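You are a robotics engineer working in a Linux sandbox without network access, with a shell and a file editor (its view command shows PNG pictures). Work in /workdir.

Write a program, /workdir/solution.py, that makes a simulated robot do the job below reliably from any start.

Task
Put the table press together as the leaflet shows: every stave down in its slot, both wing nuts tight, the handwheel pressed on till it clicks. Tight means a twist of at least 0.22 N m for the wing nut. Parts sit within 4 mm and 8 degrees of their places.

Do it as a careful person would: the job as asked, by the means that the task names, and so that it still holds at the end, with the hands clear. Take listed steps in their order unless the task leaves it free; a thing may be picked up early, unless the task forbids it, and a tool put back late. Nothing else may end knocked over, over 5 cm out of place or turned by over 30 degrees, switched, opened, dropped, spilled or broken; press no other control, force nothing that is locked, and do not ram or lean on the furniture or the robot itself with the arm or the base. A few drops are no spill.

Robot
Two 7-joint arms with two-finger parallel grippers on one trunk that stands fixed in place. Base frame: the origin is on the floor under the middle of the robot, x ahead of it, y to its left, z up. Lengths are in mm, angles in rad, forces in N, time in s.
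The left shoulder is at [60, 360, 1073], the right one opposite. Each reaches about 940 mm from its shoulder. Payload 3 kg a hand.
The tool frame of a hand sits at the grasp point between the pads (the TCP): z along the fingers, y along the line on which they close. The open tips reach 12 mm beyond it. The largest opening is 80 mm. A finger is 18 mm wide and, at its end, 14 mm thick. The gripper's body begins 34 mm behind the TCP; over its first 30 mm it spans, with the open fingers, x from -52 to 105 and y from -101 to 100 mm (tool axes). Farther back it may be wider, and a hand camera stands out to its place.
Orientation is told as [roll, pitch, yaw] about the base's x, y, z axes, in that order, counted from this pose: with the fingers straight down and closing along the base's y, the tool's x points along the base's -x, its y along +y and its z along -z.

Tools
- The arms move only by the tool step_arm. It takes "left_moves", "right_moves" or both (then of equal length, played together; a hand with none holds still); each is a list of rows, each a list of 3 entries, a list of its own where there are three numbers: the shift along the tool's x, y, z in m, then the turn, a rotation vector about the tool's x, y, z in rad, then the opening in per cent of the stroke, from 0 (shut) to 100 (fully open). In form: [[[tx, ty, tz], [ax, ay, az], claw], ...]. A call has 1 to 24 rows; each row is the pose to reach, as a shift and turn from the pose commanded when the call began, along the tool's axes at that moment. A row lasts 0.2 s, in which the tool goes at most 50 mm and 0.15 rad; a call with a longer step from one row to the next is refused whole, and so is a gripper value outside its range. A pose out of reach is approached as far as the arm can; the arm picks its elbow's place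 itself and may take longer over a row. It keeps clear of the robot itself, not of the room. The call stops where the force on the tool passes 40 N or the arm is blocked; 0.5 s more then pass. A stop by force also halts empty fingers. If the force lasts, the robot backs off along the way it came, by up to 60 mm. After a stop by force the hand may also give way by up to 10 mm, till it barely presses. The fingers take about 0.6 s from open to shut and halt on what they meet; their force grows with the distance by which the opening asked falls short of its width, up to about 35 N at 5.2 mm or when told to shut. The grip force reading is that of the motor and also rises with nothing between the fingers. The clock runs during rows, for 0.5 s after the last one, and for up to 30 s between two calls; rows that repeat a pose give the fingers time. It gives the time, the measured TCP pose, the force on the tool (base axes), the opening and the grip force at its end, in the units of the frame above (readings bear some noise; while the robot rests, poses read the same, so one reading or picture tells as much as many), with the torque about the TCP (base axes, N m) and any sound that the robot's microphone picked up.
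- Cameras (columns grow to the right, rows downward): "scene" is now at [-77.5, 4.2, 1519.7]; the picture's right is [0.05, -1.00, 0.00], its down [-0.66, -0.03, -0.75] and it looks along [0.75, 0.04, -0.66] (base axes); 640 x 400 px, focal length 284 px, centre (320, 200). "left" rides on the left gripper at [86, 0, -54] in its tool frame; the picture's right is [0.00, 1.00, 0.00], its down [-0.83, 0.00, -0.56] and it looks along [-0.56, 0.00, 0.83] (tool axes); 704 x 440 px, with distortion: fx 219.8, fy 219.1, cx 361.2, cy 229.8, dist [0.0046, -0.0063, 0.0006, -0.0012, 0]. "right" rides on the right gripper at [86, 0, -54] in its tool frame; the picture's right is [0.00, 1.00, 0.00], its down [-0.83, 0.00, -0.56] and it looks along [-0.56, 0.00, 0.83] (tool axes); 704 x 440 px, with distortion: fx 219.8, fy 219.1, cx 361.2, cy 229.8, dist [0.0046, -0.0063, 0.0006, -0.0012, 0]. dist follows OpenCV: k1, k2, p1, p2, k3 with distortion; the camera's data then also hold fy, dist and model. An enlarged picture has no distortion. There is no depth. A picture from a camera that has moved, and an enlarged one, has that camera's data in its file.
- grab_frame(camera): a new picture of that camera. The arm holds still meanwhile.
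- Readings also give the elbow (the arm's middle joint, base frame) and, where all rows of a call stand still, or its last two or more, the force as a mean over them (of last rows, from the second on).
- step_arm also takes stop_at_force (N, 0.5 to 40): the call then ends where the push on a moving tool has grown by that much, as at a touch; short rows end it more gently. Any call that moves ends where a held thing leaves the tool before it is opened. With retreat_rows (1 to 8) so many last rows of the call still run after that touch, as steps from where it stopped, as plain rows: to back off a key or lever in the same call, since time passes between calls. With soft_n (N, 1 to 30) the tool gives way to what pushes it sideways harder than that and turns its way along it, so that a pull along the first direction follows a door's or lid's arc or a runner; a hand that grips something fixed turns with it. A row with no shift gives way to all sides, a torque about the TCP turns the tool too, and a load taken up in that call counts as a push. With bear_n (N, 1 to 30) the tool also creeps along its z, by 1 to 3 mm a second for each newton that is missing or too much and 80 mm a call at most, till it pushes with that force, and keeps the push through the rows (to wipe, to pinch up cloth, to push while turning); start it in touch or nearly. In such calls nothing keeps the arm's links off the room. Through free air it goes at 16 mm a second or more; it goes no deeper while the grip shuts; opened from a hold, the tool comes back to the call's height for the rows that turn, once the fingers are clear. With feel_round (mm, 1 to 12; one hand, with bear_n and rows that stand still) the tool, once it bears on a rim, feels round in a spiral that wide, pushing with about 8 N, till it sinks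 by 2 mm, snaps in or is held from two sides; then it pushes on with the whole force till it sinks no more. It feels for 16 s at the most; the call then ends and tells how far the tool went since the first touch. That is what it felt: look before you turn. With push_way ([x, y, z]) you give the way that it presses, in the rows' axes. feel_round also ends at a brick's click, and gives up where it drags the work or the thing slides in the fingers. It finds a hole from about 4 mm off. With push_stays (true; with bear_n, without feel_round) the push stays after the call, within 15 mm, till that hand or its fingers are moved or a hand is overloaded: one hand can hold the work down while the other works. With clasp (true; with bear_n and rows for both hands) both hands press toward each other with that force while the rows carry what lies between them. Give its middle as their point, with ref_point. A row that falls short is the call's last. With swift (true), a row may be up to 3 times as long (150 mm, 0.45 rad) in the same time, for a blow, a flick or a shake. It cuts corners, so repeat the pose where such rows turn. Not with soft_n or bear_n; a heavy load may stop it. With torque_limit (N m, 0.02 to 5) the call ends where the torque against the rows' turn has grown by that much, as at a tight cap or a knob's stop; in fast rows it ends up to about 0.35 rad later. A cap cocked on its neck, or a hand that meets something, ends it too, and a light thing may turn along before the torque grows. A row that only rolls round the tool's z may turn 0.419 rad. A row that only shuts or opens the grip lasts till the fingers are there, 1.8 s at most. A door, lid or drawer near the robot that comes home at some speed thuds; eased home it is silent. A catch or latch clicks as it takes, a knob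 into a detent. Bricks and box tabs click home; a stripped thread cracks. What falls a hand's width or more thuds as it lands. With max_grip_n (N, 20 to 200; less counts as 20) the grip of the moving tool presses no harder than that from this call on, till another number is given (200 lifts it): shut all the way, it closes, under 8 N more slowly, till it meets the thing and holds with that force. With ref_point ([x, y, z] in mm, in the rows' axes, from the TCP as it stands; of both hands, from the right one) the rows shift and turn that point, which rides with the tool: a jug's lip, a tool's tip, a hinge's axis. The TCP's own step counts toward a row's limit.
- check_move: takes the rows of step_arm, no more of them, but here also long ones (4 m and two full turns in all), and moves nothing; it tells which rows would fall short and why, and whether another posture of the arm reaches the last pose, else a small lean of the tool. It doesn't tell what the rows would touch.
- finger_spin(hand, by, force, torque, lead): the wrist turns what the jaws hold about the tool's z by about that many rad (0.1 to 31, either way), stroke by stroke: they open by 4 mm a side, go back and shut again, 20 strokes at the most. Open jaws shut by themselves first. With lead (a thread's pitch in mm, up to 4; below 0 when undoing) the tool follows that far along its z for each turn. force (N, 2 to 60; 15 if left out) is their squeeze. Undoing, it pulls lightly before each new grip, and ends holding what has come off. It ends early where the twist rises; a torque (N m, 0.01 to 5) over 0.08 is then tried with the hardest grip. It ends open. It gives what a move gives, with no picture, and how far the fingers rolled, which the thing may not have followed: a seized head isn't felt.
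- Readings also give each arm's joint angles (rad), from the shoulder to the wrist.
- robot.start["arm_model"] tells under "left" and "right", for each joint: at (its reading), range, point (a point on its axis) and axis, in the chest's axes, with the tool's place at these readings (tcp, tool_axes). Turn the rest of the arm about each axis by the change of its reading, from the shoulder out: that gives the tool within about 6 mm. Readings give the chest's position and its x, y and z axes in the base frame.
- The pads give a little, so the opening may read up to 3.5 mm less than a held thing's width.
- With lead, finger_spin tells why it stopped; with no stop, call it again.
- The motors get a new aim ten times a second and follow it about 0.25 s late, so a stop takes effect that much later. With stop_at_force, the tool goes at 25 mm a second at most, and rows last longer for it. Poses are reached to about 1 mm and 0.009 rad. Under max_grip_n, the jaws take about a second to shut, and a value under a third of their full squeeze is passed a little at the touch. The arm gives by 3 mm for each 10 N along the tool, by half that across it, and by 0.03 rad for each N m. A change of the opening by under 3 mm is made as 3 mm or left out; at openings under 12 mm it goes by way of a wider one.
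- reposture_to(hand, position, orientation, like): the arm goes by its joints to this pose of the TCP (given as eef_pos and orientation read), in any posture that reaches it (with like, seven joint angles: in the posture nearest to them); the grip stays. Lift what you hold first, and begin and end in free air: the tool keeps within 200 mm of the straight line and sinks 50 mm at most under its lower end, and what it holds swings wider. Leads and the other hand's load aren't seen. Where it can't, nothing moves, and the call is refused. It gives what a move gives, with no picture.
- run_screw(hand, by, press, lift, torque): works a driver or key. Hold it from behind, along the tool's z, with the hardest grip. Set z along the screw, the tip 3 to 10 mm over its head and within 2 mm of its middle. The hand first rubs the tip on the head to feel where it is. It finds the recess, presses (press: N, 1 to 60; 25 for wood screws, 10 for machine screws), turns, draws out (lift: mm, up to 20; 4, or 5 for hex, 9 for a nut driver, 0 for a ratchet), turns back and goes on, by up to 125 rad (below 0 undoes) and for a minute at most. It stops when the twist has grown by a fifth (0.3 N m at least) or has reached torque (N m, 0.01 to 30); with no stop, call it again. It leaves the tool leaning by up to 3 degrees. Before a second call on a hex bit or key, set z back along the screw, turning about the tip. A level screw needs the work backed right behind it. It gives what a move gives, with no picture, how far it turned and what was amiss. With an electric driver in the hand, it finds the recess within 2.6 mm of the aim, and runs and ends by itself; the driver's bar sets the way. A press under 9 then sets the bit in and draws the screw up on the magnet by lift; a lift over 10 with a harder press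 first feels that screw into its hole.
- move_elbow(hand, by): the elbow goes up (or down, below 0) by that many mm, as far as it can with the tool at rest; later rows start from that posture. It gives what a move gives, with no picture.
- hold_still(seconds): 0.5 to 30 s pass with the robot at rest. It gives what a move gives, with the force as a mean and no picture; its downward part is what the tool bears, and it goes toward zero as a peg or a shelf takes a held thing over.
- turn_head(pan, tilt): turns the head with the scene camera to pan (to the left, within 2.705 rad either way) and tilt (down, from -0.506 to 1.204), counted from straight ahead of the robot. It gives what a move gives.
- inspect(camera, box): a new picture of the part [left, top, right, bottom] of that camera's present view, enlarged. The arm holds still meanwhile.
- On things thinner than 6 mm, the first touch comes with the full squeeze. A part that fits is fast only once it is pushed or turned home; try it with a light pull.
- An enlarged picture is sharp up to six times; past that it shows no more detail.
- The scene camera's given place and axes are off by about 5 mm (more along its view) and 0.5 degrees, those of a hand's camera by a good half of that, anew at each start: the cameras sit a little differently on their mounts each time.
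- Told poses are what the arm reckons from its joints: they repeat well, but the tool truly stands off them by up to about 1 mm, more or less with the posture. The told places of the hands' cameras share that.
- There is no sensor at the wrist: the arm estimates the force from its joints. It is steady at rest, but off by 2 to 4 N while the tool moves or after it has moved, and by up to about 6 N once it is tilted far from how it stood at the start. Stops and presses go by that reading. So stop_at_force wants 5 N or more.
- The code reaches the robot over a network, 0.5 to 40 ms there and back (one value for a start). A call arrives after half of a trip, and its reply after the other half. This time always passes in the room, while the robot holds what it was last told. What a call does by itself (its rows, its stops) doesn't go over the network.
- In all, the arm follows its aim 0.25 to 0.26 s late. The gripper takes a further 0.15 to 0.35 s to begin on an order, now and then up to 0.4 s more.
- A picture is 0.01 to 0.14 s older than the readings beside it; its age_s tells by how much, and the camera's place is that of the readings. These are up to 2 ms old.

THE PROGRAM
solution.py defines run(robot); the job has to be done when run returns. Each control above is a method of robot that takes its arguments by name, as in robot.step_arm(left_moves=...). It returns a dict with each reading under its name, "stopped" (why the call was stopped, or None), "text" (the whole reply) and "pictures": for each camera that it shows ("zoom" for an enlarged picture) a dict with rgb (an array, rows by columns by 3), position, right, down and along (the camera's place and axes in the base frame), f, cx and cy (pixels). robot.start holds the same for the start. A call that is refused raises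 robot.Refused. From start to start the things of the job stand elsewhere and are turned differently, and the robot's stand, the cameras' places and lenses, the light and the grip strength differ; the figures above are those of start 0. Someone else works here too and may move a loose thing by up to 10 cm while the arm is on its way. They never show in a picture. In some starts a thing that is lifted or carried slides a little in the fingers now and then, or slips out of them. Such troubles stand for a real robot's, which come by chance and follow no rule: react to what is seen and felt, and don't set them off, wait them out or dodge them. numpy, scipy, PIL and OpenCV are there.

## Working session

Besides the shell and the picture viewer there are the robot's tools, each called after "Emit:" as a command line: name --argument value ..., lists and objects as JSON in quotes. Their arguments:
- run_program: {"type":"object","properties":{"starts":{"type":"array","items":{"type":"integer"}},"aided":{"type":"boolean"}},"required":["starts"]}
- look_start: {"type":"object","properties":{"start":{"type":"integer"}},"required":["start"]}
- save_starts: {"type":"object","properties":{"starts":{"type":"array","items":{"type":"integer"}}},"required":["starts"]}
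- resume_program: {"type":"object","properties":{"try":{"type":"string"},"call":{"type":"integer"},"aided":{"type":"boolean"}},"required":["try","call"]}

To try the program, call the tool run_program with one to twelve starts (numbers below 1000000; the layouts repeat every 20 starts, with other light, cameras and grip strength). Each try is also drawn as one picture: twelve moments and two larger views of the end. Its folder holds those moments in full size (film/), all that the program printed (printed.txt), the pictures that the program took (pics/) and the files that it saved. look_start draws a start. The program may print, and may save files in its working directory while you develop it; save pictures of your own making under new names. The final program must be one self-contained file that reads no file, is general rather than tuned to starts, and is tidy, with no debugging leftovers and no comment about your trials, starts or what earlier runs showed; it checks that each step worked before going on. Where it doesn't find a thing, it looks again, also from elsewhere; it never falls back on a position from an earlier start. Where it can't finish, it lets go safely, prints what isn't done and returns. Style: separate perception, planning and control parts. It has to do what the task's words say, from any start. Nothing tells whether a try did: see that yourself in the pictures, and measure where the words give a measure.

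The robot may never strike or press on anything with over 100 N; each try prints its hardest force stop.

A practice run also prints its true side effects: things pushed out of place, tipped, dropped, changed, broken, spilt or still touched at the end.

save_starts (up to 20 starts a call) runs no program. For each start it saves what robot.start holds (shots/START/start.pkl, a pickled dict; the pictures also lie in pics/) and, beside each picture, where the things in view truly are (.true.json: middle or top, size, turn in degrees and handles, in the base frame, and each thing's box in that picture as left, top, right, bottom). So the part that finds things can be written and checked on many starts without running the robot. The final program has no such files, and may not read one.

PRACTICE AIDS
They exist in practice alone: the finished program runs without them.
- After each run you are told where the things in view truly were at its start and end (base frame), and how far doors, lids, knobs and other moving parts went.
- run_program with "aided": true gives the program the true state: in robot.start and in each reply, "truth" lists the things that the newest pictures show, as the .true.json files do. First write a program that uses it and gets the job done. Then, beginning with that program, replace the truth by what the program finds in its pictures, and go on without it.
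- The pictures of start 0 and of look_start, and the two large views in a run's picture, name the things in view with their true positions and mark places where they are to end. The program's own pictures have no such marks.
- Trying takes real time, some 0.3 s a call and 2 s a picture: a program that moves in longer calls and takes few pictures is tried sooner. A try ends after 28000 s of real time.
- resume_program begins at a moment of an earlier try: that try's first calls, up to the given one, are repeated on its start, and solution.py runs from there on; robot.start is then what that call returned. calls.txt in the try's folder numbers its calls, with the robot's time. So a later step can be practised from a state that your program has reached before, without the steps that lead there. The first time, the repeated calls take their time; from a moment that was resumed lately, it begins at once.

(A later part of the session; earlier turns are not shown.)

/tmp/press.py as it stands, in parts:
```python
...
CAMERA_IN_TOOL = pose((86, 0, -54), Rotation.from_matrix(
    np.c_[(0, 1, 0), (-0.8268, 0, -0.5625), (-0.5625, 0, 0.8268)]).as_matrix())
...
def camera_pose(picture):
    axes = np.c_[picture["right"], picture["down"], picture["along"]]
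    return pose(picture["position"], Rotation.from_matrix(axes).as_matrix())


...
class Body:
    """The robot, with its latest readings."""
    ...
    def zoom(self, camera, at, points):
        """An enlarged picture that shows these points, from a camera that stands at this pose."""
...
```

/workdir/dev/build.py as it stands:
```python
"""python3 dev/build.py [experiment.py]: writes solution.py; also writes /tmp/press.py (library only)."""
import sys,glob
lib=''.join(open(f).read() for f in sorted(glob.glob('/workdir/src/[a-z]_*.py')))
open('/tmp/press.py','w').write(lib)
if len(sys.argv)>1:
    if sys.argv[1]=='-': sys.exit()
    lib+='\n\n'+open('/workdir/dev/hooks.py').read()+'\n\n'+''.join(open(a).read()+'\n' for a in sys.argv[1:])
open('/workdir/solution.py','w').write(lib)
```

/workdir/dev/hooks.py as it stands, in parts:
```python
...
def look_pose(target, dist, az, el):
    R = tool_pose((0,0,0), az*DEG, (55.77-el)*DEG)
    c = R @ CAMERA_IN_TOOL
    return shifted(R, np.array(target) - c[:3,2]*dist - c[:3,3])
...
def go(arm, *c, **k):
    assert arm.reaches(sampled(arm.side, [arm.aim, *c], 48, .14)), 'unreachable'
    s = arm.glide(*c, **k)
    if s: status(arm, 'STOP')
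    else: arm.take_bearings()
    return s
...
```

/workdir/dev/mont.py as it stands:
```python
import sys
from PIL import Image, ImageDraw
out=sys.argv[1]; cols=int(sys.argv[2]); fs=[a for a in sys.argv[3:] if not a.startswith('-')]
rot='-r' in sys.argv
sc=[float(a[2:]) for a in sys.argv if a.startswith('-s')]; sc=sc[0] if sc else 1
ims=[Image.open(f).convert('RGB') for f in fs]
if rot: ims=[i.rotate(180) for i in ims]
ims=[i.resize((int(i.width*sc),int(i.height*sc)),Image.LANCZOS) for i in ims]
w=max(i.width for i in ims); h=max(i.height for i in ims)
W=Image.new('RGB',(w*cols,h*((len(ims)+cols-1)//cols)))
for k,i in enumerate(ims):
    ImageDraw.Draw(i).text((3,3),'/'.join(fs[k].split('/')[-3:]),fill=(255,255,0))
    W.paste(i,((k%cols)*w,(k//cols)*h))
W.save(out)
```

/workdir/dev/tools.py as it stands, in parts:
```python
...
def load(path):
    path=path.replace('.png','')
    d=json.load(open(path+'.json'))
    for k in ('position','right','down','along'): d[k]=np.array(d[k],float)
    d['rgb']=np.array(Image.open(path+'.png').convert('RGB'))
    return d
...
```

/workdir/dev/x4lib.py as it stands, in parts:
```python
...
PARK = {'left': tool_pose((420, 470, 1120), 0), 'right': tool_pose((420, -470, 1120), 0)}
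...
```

```bash
cd /workdir; python3 - <<'E'
import pickle,numpy as np
np.set_printoptions(precision=0,suppress=True)
for n in range(20):
    s=pickle.load(open(f'shots/{n}/start.pkl','rb'))
    p=s['pictures']['scene']
    print(n,np.array(s['left_eef_pos']),np.array(s['right_eef_pos']),s['left_orientation'],s['right_orientation'],np.array(p['position']),np.round(p['along'],2).tolist(),round(p['f']))
E
cat > dev/x9.py <<'E'
def run(robot):
    body = Body(robot)
    for side, arm in body.arms.items(): go(arm, PARK[side])
    at = camera_pose(body.lenses['scene'])
    for y in (-380, 0, 380):
        body.zoom('scene', at, np.array([[540, y, 740], [1020, y, 880]]))
    for side, arm in body.arms.items():
        s = 1 if side == 'left' else -1
        go(arm, look_pose((780, s * 300, 740), 480, 0, 65))
        body.zoom(side, arm.tool @ CAMERA_IN_TOOL, np.array([[x, s * y, 760] for x in (560, 1000) for y in (-50, 620)]))
        go(arm, PARK[side])
E
python3 dev/build.py dev/x4lib.py dev/x9.py
```

```text
0 [ 515.  388. 1184.] [ 407.  -55. 1098.] [0.0, 0.0, 0.0] [0.0, 0.0, 0.0] [ -78.    4. 1520.] [0.75, 0.04, -0.66] 284
1 [ 386.  340. 1090.] [ 520.  -91. 1174.] [-0.002, 0.0, 0.002] [0.0, 0.0, 0.0] [ -78.    6. 1520.] [0.75, 0.05, -0.66] 284
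2 [ 470.  339. 1119.] [ 561.    6. 1116.] [0.0, 0.0, 0.0] [0.0, 0.0, 0.0] [ -78.    8. 1519.] [0.74, 0.07, -0.67] 246
3 [ 434.  341. 1082.] [ 600. -162. 1119.] [0.0, 0.0, 0.0] [0.002, 0.0, 0.0] [ -78.   -2. 1519.] [0.75, -0.02, -0.67] 273
4 [ 390.  388. 1154.] [ 514.  -37. 1146.] [0.0, -0.002, 0.002] [0.002, 0.0, 0.003] [ -78.    5. 1520.] [0.75, 0.04, -0.66] 323
5 [ 563.  381. 1127.] [ 530.  -76. 1118.] [0.0, 0.0, 0.0] [0.0, 0.0, 0.0] [ -77.   -2. 1520.] [0.75, -0.01, -0.66] 248
6 [ 584.  234. 1173.] [ 552. -188. 1186.] [0.0, 0.0, 0.0] [0.0, 0.0, 0.0] [ -78.  -10. 1520.] [0.74, -0.09, -0.66] 312
7 [ 433.  327. 1090.] [ 608. -105. 1131.] [0.002, 0.002, 0.0] [0.0, 0.0, 0.0] [ -78.   12. 1519.] [0.74, 0.1, -0.67] 269
8 [ 553.  367. 1155.] [ 646. -122. 1084.] [0.0, 0.0, 0.0] [0.0, 0.0, 0.0] [ -78.   -6. 1519.] [0.74, -0.05, -0.67] 328
9 [ 482.  344. 1172.] [ 626. -128. 1147.] [0.0, 0.0, 0.0] [0.0, 0.0, 0.0] [ -78.    7. 1519.] [0.74, 0.06, -0.67] 332
10 [ 433.  383. 1109.] [ 612.    3. 1123.] [0.0, -0.002, 0.0] [0.0, 0.0, 0.0] [ -78.    7. 1520.] [0.75, 0.06, -0.66] 273
11 [ 488.  238. 1163.] [ 535. -153. 1081.] [0.0, 0.002, 0.001] [0.0, 0.0, 0.0] [ -78.    3. 1520.] [0.75, 0.03, -0.66] 268
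12 [ 483.  364. 1150.] [ 667. -205. 1101.] [0.0, 0.002, 0.0] [0.0, 0.0, 0.002] [ -77.   -2. 1520.] [0.75, -0.02, -0.66] 309
13 [ 502.  310. 1124.] [ 548. -121. 1089.] [0.0, 0.0, 0.0] [0.0, 0.0, 0.0] [ -78.   -8. 1518.] [0.74, -0.06, -0.67] 333
14 [ 495.  289. 1166.] [ 648. -161. 1162.] [0.0, 0.0, 0.0] [0.0, 0.0, 0.0] [ -80.   10. 1517.] [0.72, 0.09, -0.69] 287
15 [ 425.  364. 1124.] [ 407.  -52. 1097.] [0.0, 0.002, 0.0] [0.0, 0.0, 0.0] [ -79.   11. 1518.] [0.73, 0.09, -0.67] 263
16 [ 608.  298. 1096.] [ 646. -261. 1088.] [0.0, 0.0, 0.0] [0.0, 0.002, 0.002] [ -78.   -9. 1519.] [0.74, -0.08, -0.67] 291
17 [ 560.  388. 1128.] [ 407.  -55. 1108.] [0.0, 0.0, 0.0] [0.0, 0.0, 0.0] [ -78.   -0. 1519.] [0.75, -0.0, -0.67] 331
18 [ 588.  264. 1171.] [ 643. -211. 1078.] [0.0, 0.0, 0.0] [0.0, 0.0, -0.002] [ -78.    3. 1518.] [0.74, 0.02, -0.68] 275
19 [ 532.  277. 1168.] [ 602. -270. 1112.] [0.0, 0.0, 0.0] [0.0, 0.0, 0.002] [ -78.  -10. 1520.] [0.74, -0.09, -0.66] 259
```

Emit:
run_program --starts '[1,2,4,5,6,9,11,12,16,17]'

```text
start 1: the program ran to its end; ended at 14 s after 17 calls; force stops 0; side effects: none; picture: runs/018_start1/film.png
truly, at the start (base frame, mm): strainer plate middle [909.0, 346.0, 754.0], turned -3.0 degrees; hoop middle [894.0, 192.0, 755.0], turned 88.0 degrees; press head middle [867.0, -139.0, 797.0], turned 84.0 degrees; stave middle [623.0, 410.0, 798.0], turned -82.0 degrees; stave middle [629.0, 364.0, 798.0], turned -82.0 degrees; stave middle [635.0, 319.0, 798.0], turned -82.0 degrees; stave middle [641.0, 273.0, 798.0], turned -82.0 degrees; stave middle [668.0, 416.0, 798.0], turned -82.0 degrees; stave middle [674.0, 370.0, 798.0], turned -82.0 degrees; stave middle [681.0, 325.0, 798.0], turned -82.0 degrees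; stave middle [687.0, 279.0, 798.0], turned -82.0 degrees; stave middle [714.0, 422.0, 798.0], turned -82.0 degrees; stave middle [720.0, 377.0, 798.0], turned -82.0 degrees; stave middle [726.0, 331.0, 798.0], turned -82.0 degrees; stave middle [732.0, 285.0, 798.0], turned -82.0 degrees; washer middle [609.0, -238.0, 762.0], turned -85.0 degrees
truly, at the end (base frame, mm): strainer plate middle [909.0, 346.0, 754.0], turned -3.0 degrees; hoop middle [894.0, 192.0, 755.0], turned 88.0 degrees; press head middle [867.0, -139.0, 797.0], turned 84.0 degrees; stave middle [623.0, 410.0, 798.0], turned -82.0 degrees; stave middle [629.0, 364.0, 798.0], turned -82.0 degrees; stave middle [635.0, 319.0, 798.0], turned -82.0 degrees; stave middle [641.0, 273.0, 798.0], turned -82.0 degrees; stave middle [668.0, 416.0, 798.0], turned -82.0 degrees; stave middle [674.0, 370.0, 798.0], turned -82.0 degrees; stave middle [681.0, 325.0, 798.0], turned -82.0 degrees; stave middle [687.0, 279.0, 798.0], turned -82.0 degrees; stave middle [714.0, 422.0, 798.0], turned -82.0 degrees; stave middle [720.0, 377.0, 798.0], turned -82.0 degrees; stave middle [726.0, 331.0, 798.0], turned -82.0 degrees; stave middle [732.0, 285.0, 798.0], turned -82.0 degrees; washer middle [609.0, -238.0, 762.0], turned -85.0 degrees

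start 2: the program ran to its end; ended at 12 s after 17 calls; force stops 0; side effects: none; picture: runs/018_start2/film.png
truly, at the start (base frame, mm): strainer plate middle [768.0, 515.0, 754.0], turned 134.0 degrees; hoop middle [893.0, 301.0, 755.0], turned -143.0 degrees; press head middle [846.0, -248.0, 797.0], turned -93.0 degrees; stave middle [602.0, 388.0, 798.0], turned -92.0 degrees; stave middle [601.0, 342.0, 798.0], turned -92.0 degrees; stave middle [600.0, 296.0, 798.0], turned -92.0 degrees; stave middle [599.0, 250.0, 798.0], turned -92.0 degrees; stave middle [648.0, 387.0, 798.0], turned -92.0 degrees; stave middle [647.0, 341.0, 798.0], turned -92.0 degrees; stave middle [646.0, 295.0, 798.0], turned -92.0 degrees; stave middle [645.0, 249.0, 798.0], turned -92.0 degrees; stave middle [694.0, 385.0, 798.0], turned -92.0 degrees; stave middle [693.0, 339.0, 798.0], turned -92.0 degrees; stave middle [692.0, 293.0, 798.0], turned -92.0 degrees; stave middle [691.0, 247.0, 798.0], turned -92.0 degrees; washer middle [621.0, -192.0, 762.0], turned -86.0 degrees
truly, at the end (base frame, mm): strainer plate middle [768.0, 515.0, 754.0], turned 134.0 degrees; hoop middle [893.0, 301.0, 755.0], turned -143.0 degrees; press head middle [846.0, -248.0, 797.0], turned -93.0 degrees; stave middle [602.0, 388.0, 798.0], turned -92.0 degrees; stave middle [601.0, 342.0, 798.0], turned -92.0 degrees; stave middle [600.0, 296.0, 798.0], turned -92.0 degrees; stave middle [599.0, 250.0, 798.0], turned -92.0 degrees; stave middle [648.0, 387.0, 798.0], turned -92.0 degrees; stave middle [647.0, 341.0, 798.0], turned -92.0 degrees; stave middle [646.0, 295.0, 798.0], turned -92.0 degrees; stave middle [645.0, 249.0, 798.0], turned -92.0 degrees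; stave middle [694.0, 385.0, 798.0], turned -92.0 degrees; stave middle [693.0, 339.0, 798.0], turned -92.0 degrees; stave middle [692.0, 293.0, 798.0], turned -92.0 degrees; stave middle [691.0, 247.0, 798.0], turned -92.0 degrees; washer middle [621.0, -192.0, 762.0], turned -86.0 degrees

start 4: the program ran to its end; ended at 13 s after 17 calls; force stops 0; side effects: none; picture: runs/018_start4/film.png
truly, at the start (base frame, mm): strainer plate middle [896.0, 489.0, 754.0], turned 119.0 degrees; hoop middle [891.0, 282.0, 755.0], turned -15.0 degrees; press head middle [925.0, -336.0, 797.0], turned -84.0 degrees; stave middle [604.0, 478.0, 798.0], turned -86.0 degrees; stave middle [607.0, 432.0, 798.0], turned -86.0 degrees; stave middle [610.0, 386.0, 798.0], turned -86.0 degrees; stave middle [613.0, 340.0, 798.0], turned -86.0 degrees; stave middle [650.0, 481.0, 798.0], turned -86.0 degrees; stave middle [653.0, 435.0, 798.0], turned -86.0 degrees; stave middle [656.0, 389.0, 798.0], turned -86.0 degrees; stave middle [659.0, 343.0, 798.0], turned -86.0 degrees; stave middle [696.0, 484.0, 798.0], turned -86.0 degrees; stave middle [699.0, 438.0, 798.0], turned -86.0 degrees; stave middle [702.0, 392.0, 798.0], turned -86.0 degrees; stave middle [705.0, 346.0, 798.0], turned -86.0 degrees; washer middle [717.0, -289.0, 762.0], turned -70.0 degrees
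truly, at the end (base frame, mm): strainer plate middle [896.0, 489.0, 754.0], turned 119.0 degrees; hoop middle [891.0, 282.0, 755.0], turned -15.0 degrees; press head middle [925.0, -336.0, 797.0], turned -84.0 degrees; stave middle [604.0, 478.0, 798.0], turned -86.0 degrees; stave middle [607.0, 432.0, 798.0], turned -86.0 degrees; stave middle [610.0, 386.0, 798.0], turned -86.0 degrees; stave middle [613.0, 340.0, 798.0], turned -86.0 degrees; stave middle [650.0, 481.0, 798.0], turned -86.0 degrees; stave middle [653.0, 435.0, 798.0], turned -86.0 degrees; stave middle [656.0, 389.0, 798.0], turned -86.0 degrees; stave middle [659.0, 343.0, 798.0], turned -86.0 degrees; stave middle [696.0, 484.0, 798.0], turned -86.0 degrees; stave middle [699.0, 438.0, 798.0], turned -86.0 degrees; stave middle [702.0, 392.0, 798.0], turned -86.0 degrees; stave middle [705.0, 346.0, 798.0], turned -86.0 degrees; washer middle [717.0, -289.0, 762.0], turned -70.0 degrees

start 5: the program ran to its end; ended at 13 s after 17 calls; force stops 0; side effects: none; picture: runs/018_start5/film.png
truly, at the start (base frame, mm): strainer plate middle [846.0, 456.0, 754.0], turned 51.0 degrees; hoop middle [923.0, 247.0, 755.0], turned -99.0 degrees; press head middle [930.0, -233.0, 797.0], turned -68.0 degrees; stave middle [692.0, 259.0, 798.0], turned -106.0 degrees; stave middle [679.0, 214.0, 798.0], turned -106.0 degrees; stave middle [667.0, 170.0, 798.0], turned -106.0 degrees; stave middle [654.0, 126.0, 798.0], turned -106.0 degrees; stave middle [736.0, 246.0, 798.0], turned -106.0 degrees; stave middle [724.0, 202.0, 798.0], turned -106.0 degrees; stave middle [711.0, 158.0, 798.0], turned -106.0 degrees; stave middle [699.0, 113.0, 798.0], turned -106.0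 degrees; stave middle [780.0, 234.0, 798.0], turned -106.0 degrees; stave middle [768.0, 189.0, 798.0], turned -106.0 degrees; stave middle [755.0, 145.0, 798.0], turned -106.0 degrees; stave middle [743.0, 101.0, 798.0], turned -106.0 degrees; washer middle [717.0, -226.0, 762.0], turned -127.0 degrees
truly, at the end (base frame, mm): strainer plate middle [846.0, 456.0, 754.0], turned 51.0 degrees; hoop middle [923.0, 247.0, 755.0], turned -99.0 degrees; press head middle [930.0, -233.0, 797.0], turned -68.0 degrees; stave middle [692.0, 259.0, 798.0], turned -106.0 degrees; stave middle [679.0, 214.0, 798.0], turned -106.0 degrees; stave middle [667.0, 170.0, 798.0], turned -106.0 degrees; stave middle [654.0, 126.0, 798.0], turned -106.0 degrees; stave middle [736.0, 246.0, 798.0], turned -106.0 degrees; stave middle [724.0, 202.0, 798.0], turned -106.0 degrees; stave middle [711.0, 158.0, 798.0], turned -106.0 degrees; stave middle [699.0, 113.0, 798.0], turned -106.0 degrees; stave middle [780.0, 234.0, 798.0], turned -106.0 degrees; stave middle [768.0, 189.0, 798.0], turned -106.0 degrees; stave middle [755.0, 145.0, 798.0], turned -106.0 degrees; stave middle [743.0, 101.0, 798.0], turned -106.0 degrees; washer middle [717.0, -226.0, 762.0], turned -127.0 degrees

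start 6: the program ran to its end; ended at 13 s after 17 calls; force stops 0; side effects: none; picture: runs/018_start6/film.png
truly, at the start (base frame, mm): strainer plate middle [919.0, 292.0, 754.0], turned -11.0 degrees; hoop middle [874.0, 55.0, 755.0], turned 180.0 degrees; press head middle [883.0, -358.0, 797.0], turned 94.0 degrees; stave middle [604.0, 111.0, 798.0], turned -71.0 degrees; stave middle [619.0, 68.0, 798.0], turned -71.0 degrees; stave middle [634.0, 24.0, 798.0], turned -71.0 degrees; stave middle [648.0, -20.0, 798.0], turned -71.0 degrees; stave middle [648.0, 126.0, 798.0], turned -71.0 degrees; stave middle [663.0, 82.0, 798.0], turned -71.0 degrees; stave middle [677.0, 39.0, 798.0], turned -71.0 degrees; stave middle [692.0, -5.0, 798.0], turned -71.0 degrees; stave middle [692.0, 141.0, 798.0], turned -71.0 degrees; stave middle [706.0, 97.0, 798.0], turned -71.0 degrees; stave middle [721.0, 53.0, 798.0], turned -71.0 degrees; stave middle [736.0, 10.0, 798.0], turned -71.0 degrees; washer middle [677.0, -417.0, 762.0], turned -103.0 degrees
truly, at the end (base frame, mm): strainer plate middle [919.0, 292.0, 754.0], turned -11.0 degrees; hoop middle [874.0, 55.0, 755.0], turned 180.0 degrees; press head middle [883.0, -358.0, 797.0], turned 94.0 degrees; stave middle [604.0, 111.0, 798.0], turned -71.0 degrees; stave middle [619.0, 68.0, 798.0], turned -71.0 degrees; stave middle [634.0, 24.0, 798.0], turned -71.0 degrees; stave middle [648.0, -20.0, 798.0], turned -71.0 degrees; stave middle [648.0, 126.0, 798.0], turned -71.0 degrees; stave middle [663.0, 82.0, 798.0], turned -71.0 degrees; stave middle [677.0, 39.0, 798.0], turned -71.0 degrees; stave middle [692.0, -5.0, 798.0], turned -71.0 degrees; stave middle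 [692.0, 141.0, 798.0], turned -71.0 degrees; stave middle [706.0, 97.0, 798.0], turned -71.0 degrees; stave middle [721.0, 53.0, 798.0], turned -71.0 degrees; stave middle [736.0, 10.0, 798.0], turned -71.0 degrees; washer middle [677.0, -417.0, 762.0], turned -103.0 degrees

start 9: the program ran to its end; ended at 13 s after 17 calls; force stops 0; side effects: none; picture: runs/018_start9/film.png
truly, at the start (base frame, mm): strainer plate middle [712.0, 477.0, 754.0], turned -178.0 degrees; hoop middle [919.0, 365.0, 755.0], turned 172.0 degrees; press head middle [905.0, -369.0, 797.0], turned 108.0 degrees; stave middle [611.0, 292.0, 798.0], turned -69.0 degrees; stave middle [627.0, 249.0, 798.0], turned -69.0 degrees; stave middle [644.0, 206.0, 798.0], turned -69.0 degrees; stave middle [660.0, 163.0, 798.0], turned -69.0 degrees; stave middle [654.0, 309.0, 798.0], turned -69.0 degrees; stave middle [670.0, 266.0, 798.0], turned -69.0 degrees; stave middle [687.0, 223.0, 798.0], turned -69.0 degrees; stave middle [703.0, 180.0, 798.0], turned -69.0 degrees; stave middle [697.0, 325.0, 798.0], turned -69.0 degrees; stave middle [713.0, 282.0, 798.0], turned -69.0 degrees; stave middle [730.0, 239.0, 798.0], turned -69.0 degrees; stave middle [746.0, 196.0, 798.0], turned -69.0 degrees; washer middle [664.0, -268.0, 762.0], turned -119.0 degrees
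truly, at the end (base frame, mm): strainer plate middle [712.0, 477.0, 754.0], turned -178.0 degrees; hoop middle [919.0, 365.0, 755.0], turned 172.0 degrees; press head middle [905.0, -369.0, 797.0], turned 108.0 degrees; stave middle [611.0, 292.0, 798.0], turned -69.0 degrees; stave middle [627.0, 249.0, 798.0], turned -69.0 degrees; stave middle [644.0, 206.0, 798.0], turned -69.0 degrees; stave middle [660.0, 163.0, 798.0], turned -69.0 degrees; stave middle [654.0, 309.0, 798.0], turned -69.0 degrees; stave middle [670.0, 266.0, 798.0], turned -69.0 degrees; stave middle [687.0, 223.0, 798.0], turned -69.0 degrees; stave middle [703.0, 180.0, 798.0], turned -69.0 degrees; stave middle [697.0, 325.0, 798.0], turned -69.0 degrees; stave middle [713.0, 282.0, 798.0], turned -69.0 degrees; stave middle [730.0, 239.0, 798.0], turned -69.0 degrees; stave middle [746.0, 196.0, 798.0], turned -69.0 degrees; washer middle [664.0, -268.0, 762.0], turned -119.0 degrees

start 11: the program ran to its end; ended at 14 s after 17 calls; force stops 0; side effects: none; picture: runs/018_start11/film.png
truly, at the start (base frame, mm): strainer plate middle [714.0, 440.0, 754.0], turned -125.0 degrees; hoop middle [894.0, 178.0, 755.0], turned -89.0 degrees; press head middle [876.0, -325.0, 797.0], turned 75.0 degrees; stave middle [611.0, 224.0, 798.0], turned -61.0 degrees; stave middle [633.0, 184.0, 798.0], turned -61.0 degrees; stave middle [655.0, 143.0, 798.0], turned -61.0 degrees; stave middle [678.0, 103.0, 798.0], turned -61.0 degrees; stave middle [651.0, 246.0, 798.0], turned -61.0 degrees; stave middle [673.0, 206.0, 798.0], turned -61.0 degrees; stave middle [696.0, 166.0, 798.0], turned -61.0 degrees; stave middle [718.0, 126.0, 798.0], turned -61.0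 degrees; stave middle [691.0, 269.0, 798.0], turned -61.0 degrees; stave middle [713.0, 228.0, 798.0], turned -61.0 degrees; stave middle [736.0, 188.0, 798.0], turned -61.0 degrees; stave middle [758.0, 148.0, 798.0], turned -61.0 degrees; washer middle [629.0, -420.0, 762.0], turned -83.0 degrees
truly, at the end (base frame, mm): strainer plate middle [714.0, 440.0, 754.0], turned -125.0 degrees; hoop middle [894.0, 178.0, 755.0], turned -89.0 degrees; press head middle [876.0, -325.0, 797.0], turned 75.0 degrees; stave middle [611.0, 224.0, 798.0], turned -61.0 degrees; stave middle [633.0, 184.0, 798.0], turned -61.0 degrees; stave middle [655.0, 143.0, 798.0], turned -61.0 degrees; stave middle [678.0, 103.0, 798.0], turned -61.0 degrees; stave middle [651.0, 246.0, 798.0], turned -61.0 degrees; stave middle [673.0, 206.0, 798.0], turned -61.0 degrees; stave middle [696.0, 166.0, 798.0], turned -61.0 degrees; stave middle [718.0, 126.0, 798.0], turned -61.0 degrees; stave middle [691.0, 269.0, 798.0], turned -61.0 degrees; stave middle [713.0, 228.0, 798.0], turned -61.0 degrees; stave middle [736.0, 188.0, 798.0], turned -61.0 degrees; stave middle [758.0, 148.0, 798.0], turned -61.0 degrees; washer middle [629.0, -420.0, 762.0], turned -83.0 degrees

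start 12: the program ran to its end; ended at 12 s after 17 calls; force stops 0; side effects: none; picture: runs/018_start12/film.png
truly, at the start (base frame, mm): strainer plate middle [789.0, 472.0, 754.0], turned 13.0 degrees; hoop middle [853.0, 217.0, 755.0], turned -104.0 degrees; press head middle [969.0, -344.0, 797.0], turned 157.0 degrees; stave middle [608.0, 297.0, 798.0], turned -88.0 degrees; stave middle [609.0, 251.0, 798.0], turned -88.0 degrees; stave middle [611.0, 205.0, 798.0], turned -88.0 degrees; stave middle [613.0, 159.0, 798.0], turned -88.0 degrees; stave middle [654.0, 298.0, 798.0], turned -88.0 degrees; stave middle [655.0, 252.0, 798.0], turned -88.0 degrees; stave middle [657.0, 206.0, 798.0], turned -88.0 degrees; stave middle [659.0, 160.0, 798.0], turned -88.0 degrees; stave middle [700.0, 300.0, 798.0], turned -88.0 degrees; stave middle [701.0, 254.0, 798.0], turned -88.0 degrees; stave middle [703.0, 208.0, 798.0], turned -88.0 degrees; stave middle [705.0, 162.0, 798.0], turned -88.0 degrees; washer middle [672.0, -349.0, 762.0], turned -121.0 degrees
truly, at the end (base frame, mm): strainer plate middle [789.0, 472.0, 754.0], turned 13.0 degrees; hoop middle [853.0, 217.0, 755.0], turned -104.0 degrees; press head middle [969.0, -344.0, 797.0], turned 157.0 degrees; stave middle [608.0, 297.0, 798.0], turned -88.0 degrees; stave middle [609.0, 251.0, 798.0], turned -88.0 degrees; stave middle [611.0, 205.0, 798.0], turned -88.0 degrees; stave middle [613.0, 159.0, 798.0], turned -88.0 degrees; stave middle [654.0, 298.0, 798.0], turned -88.0 degrees; stave middle [655.0, 252.0, 798.0], turned -88.0 degrees; stave middle [657.0, 206.0, 798.0], turned -88.0 degrees; stave middle [659.0, 160.0, 798.0], turned -88.0 degrees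; stave middle [700.0, 300.0, 798.0], turned -88.0 degrees; stave middle [701.0, 254.0, 798.0], turned -88.0 degrees; stave middle [703.0, 208.0, 798.0], turned -88.0 degrees; stave middle [705.0, 162.0, 798.0], turned -88.0 degrees; washer middle [672.0, -349.0, 762.0], turned -121.0 degrees

start 16: the program ran to its end; ended at 14 s after 17 calls; force stops 0; side effects: none; picture: runs/018_start16/film.png
truly, at the start (base frame, mm): strainer plate middle [869.0, 309.0, 754.0], turned -79.0 degrees; hoop middle [866.0, 71.0, 755.0], turned -65.0 degrees; press head middle [970.0, -444.0, 797.0], turned -137.0 degrees; stave middle [596.0, 184.0, 798.0], turned -88.0 degrees; stave middle [598.0, 138.0, 798.0], turned -88.0 degrees; stave middle [599.0, 92.0, 798.0], turned -88.0 degrees; stave middle [601.0, 46.0, 798.0], turned -88.0 degrees; stave middle [642.0, 186.0, 798.0], turned -88.0 degrees; stave middle [644.0, 140.0, 798.0], turned -88.0 degrees; stave middle [645.0, 94.0, 798.0], turned -88.0 degrees; stave middle [647.0, 48.0, 798.0], turned -88.0 degrees; stave middle [688.0, 187.0, 798.0], turned -88.0 degrees; stave middle [690.0, 141.0, 798.0], turned -88.0 degrees; stave middle [691.0, 95.0, 798.0], turned -88.0 degrees; stave middle [693.0, 49.0, 798.0], turned -88.0 degrees; washer middle [692.0, -439.0, 762.0], turned -63.0 degrees
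truly, at the end (base frame, mm): strainer plate middle [869.0, 309.0, 754.0], turned -79.0 degrees; hoop middle [866.0, 71.0, 755.0], turned -65.0 degrees; press head middle [970.0, -444.0, 797.0], turned -137.0 degrees; stave middle [596.0, 184.0, 798.0], turned -88.0 degrees; stave middle [598.0, 138.0, 798.0], turned -88.0 degrees; stave middle [599.0, 92.0, 798.0], turned -88.0 degrees; stave middle [601.0, 46.0, 798.0], turned -88.0 degrees; stave middle [642.0, 186.0, 798.0], turned -88.0 degrees; stave middle [644.0, 140.0, 798.0], turned -88.0 degrees; stave middle [645.0, 94.0, 798.0], turned -88.0 degrees; stave middle [647.0, 48.0, 798.0], turned -88.0 degrees; stave middle [688.0, 187.0, 798.0], turned -88.0 degrees; stave middle [690.0, 141.0, 798.0], turned -88.0 degrees; stave middle [691.0, 95.0, 798.0], turned -88.0 degrees; stave middle [693.0, 49.0, 798.0], turned -88.0 degrees; washer middle [692.0, -439.0, 762.0], turned -63.0 degrees

start 17: the program ran to its end; ended at 14 s after 17 calls; force stops 0; side effects: none; picture: runs/018_start17/film.png
truly, at the start (base frame, mm): strainer plate middle [829.0, 489.0, 754.0], turned -111.0 degrees; hoop middle [915.0, 284.0, 755.0], turned -94.0 degrees; press head middle [899.0, -8.0, 797.0], turned 93.0 degrees; stave middle [596.0, 404.0, 798.0], turned -77.0 degrees; stave middle [607.0, 359.0, 798.0], turned -77.0 degrees; stave middle [618.0, 314.0, 798.0], turned -77.0 degrees; stave middle [628.0, 269.0, 798.0], turned -77.0 degrees; stave middle [641.0, 414.0, 798.0], turned -77.0 degrees; stave middle [652.0, 370.0, 798.0], turned -77.0 degrees; stave middle [663.0, 325.0, 798.0], turned -77.0 degrees; stave middle [673.0, 280.0, 798.0], turned -77.0 degrees; stave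 middle [686.0, 425.0, 798.0], turned -77.0 degrees; stave middle [697.0, 380.0, 798.0], turned -77.0 degrees; stave middle [707.0, 335.0, 798.0], turned -77.0 degrees; stave middle [718.0, 291.0, 798.0], turned -77.0 degrees; washer middle [629.0, -313.0, 762.0], turned -91.0 degrees
truly, at the end (base frame, mm): strainer plate middle [829.0, 489.0, 754.0], turned -111.0 degrees; hoop middle [915.0, 284.0, 755.0], turned -94.0 degrees; press head middle [899.0, -8.0, 797.0], turned 93.0 degrees; stave middle [596.0, 404.0, 798.0], turned -77.0 degrees; stave middle [607.0, 359.0, 798.0], turned -77.0 degrees; stave middle [618.0, 314.0, 798.0], turned -77.0 degrees; stave middle [628.0, 269.0, 798.0], turned -77.0 degrees; stave middle [641.0, 414.0, 798.0], turned -77.0 degrees; stave middle [652.0, 370.0, 798.0], turned -77.0 degrees; stave middle [663.0, 325.0, 798.0], turned -77.0 degrees; stave middle [673.0, 280.0, 798.0], turned -77.0 degrees; stave middle [686.0, 425.0, 798.0], turned -77.0 degrees; stave middle [697.0, 380.0, 798.0], turned -77.0 degrees; stave middle [707.0, 335.0, 798.0], turned -77.0 degrees; stave middle [718.0, 291.0, 798.0], turned -77.0 degrees; washer middle [629.0, -313.0, 762.0], turned -91.0 degrees
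```

```bash
cd /workdir; ls runs | tail -12; ls runs/018*/ runs/018*/pics
```

```text
016_start0
017_start0
018_start1
018_start11
018_start12
018_start16
018_start17
018_start2
018_start4
018_start5
018_start6
018_start9
runs/018_start1/:
calls.txt
film
film.png
pics
printed.txt
solution.py

runs/018_start1/pics:
000_left.json
000_left.png
000_right.json
000_right.png
000_scene.json
000_scene.png
005_zoom.json
005_zoom.png
006_zoom.json
006_zoom.png
007_zoom.json
007_zoom.png
011_zoom.json
011_zoom.png
016_zoom.json
016_zoom.png

runs/018_start11/:
calls.txt
film
film.png
pics
printed.txt
solution.py

runs/018_start11/pics:
000_left.json
000_left.png
000_right.json
000_right.png
000_scene.json
000_scene.png
005_zoom.json
005_zoom.png
006_zoom.json
006_zoom.png
007_zoom.json
007_zoom.png
011_zoom.json
011_zoom.png
016_zoom.json
016_zoom.png

runs/018_start12/:
calls.txt
film
film.png
pics
printed.txt
solution.py

runs/018_start12/pics:
000_left.json
000_left.png
000_right.json
000_right.png
000_scene.json
000_scene.png
005_zoom.json
005_zoom.png
006_zoom.json
006_zoom.png
007_zoom.json
007_zoom.png
011_zoom.json
011_zoom.png
016_zoom.json
016_zoom.png

runs/018_start16/:
calls.txt
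film
film.png
pics
printed.txt
solution.py

runs/018_start16/pics:
000_left.json
000_left.png
000_right.json
000_right.png
000_scene.json
000_scene.png
005_zoom.json
005_zoom.png
006_zoom.json
006_zoom.png
007_zoom.json
007_zoom.png
011_zoom.json
011_zoom.png
016_zoom.json
016_zoom.png

runs/018_start17/:
calls.txt
film
film.png
pics
printed.txt
solution.py

runs/018_start17/pics:
000_left.json
000_left.png
000_right.json
000_right.png
000_scene.json
000_scene.png
005_zoom.json
005_zoom.png
006_zoom.json
006_zoom.png
007_zoom.json
007_zoom.png
011_zoom.json
011_zoom.png
016_zoom.json
016_zoom.png

runs/018_start2/:
calls.txt
film
film.png
pics
printed.txt
solution.py

runs/018_start2/pics:
000_left.json
000_left.png
000_right.json
000_right.png
000_scene.json
000_scene.png
005_zoom.json
005_zoom.png
006_zoom.json
006_zoom.png
007_zoom.json
007_zoom.png
011_zoom.json
011_zoom.png
016_zoom.json
016_zoom.png

runs/018_start4/:
calls.txt
film
film.png
pics
printed.txt
solution.py

runs/018_start4/pics:
000_left.json
000_left.png
000_right.json
000_right.png
000_scene.json
000_scene.png
005_zoom.json
005_zoom.png
006_zoom.json
006_zoom.png
007_zoom.json
007_zoom.png
011_zoom.json
011_zoom.png
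016_zoom.json
016_zoom.png

runs/018_start5/:
calls.txt
film
film.png
pics
printed.txt
solution.py

runs/018_start5/pics:
000_left.json
000_left.png
000_right.json
000_right.png
000_scene.json
000_scene.png
005_zoom.json
005_zoom.png
006_zoom.json
006_zoom.png
007_zoom.json
007_zoom.png
011_zoom.json
011_zoom.png
016_zoom.json
016_zoom.png

runs/018_start6/:
calls.txt
film
film.png
pics
printed.txt
solution.py

runs/018_start6/pics:
000_left.json
000_left.png
000_right.json
000_right.png
000_scene.json
000_scene.png
005_zoom.json
005_zoom.png
006_zoom.json
006_zoom.png
007_zoom.json
007_zoom.png
011_zoom.json
011_zoom.png
016_zoom.json
016_zoom.png

runs/018_start9/:
calls.txt
film
film.png
pics
printed.txt
solution.py

runs/018_start9/pics:
000_left.json
000_left.png
000_right.json
000_right.png
000_scene.json
000_scene.png
005_zoom.json
005_zoom.png
006_zoom.json
006_zoom.png
007_zoom.json
007_zoom.png
011_zoom.json
011_zoom.png
016_zoom.json
016_zoom.png
```

```bash
cd /workdir; python3 dev/mont.py /tmp/a.png 3 -s0.7 runs/018_start{2,6,17}/pics/00{7,6,5}_zoom.png runs/018_start{5,11}/pics/{011,006,016}_zoom.png
```

```text
(no output)
```

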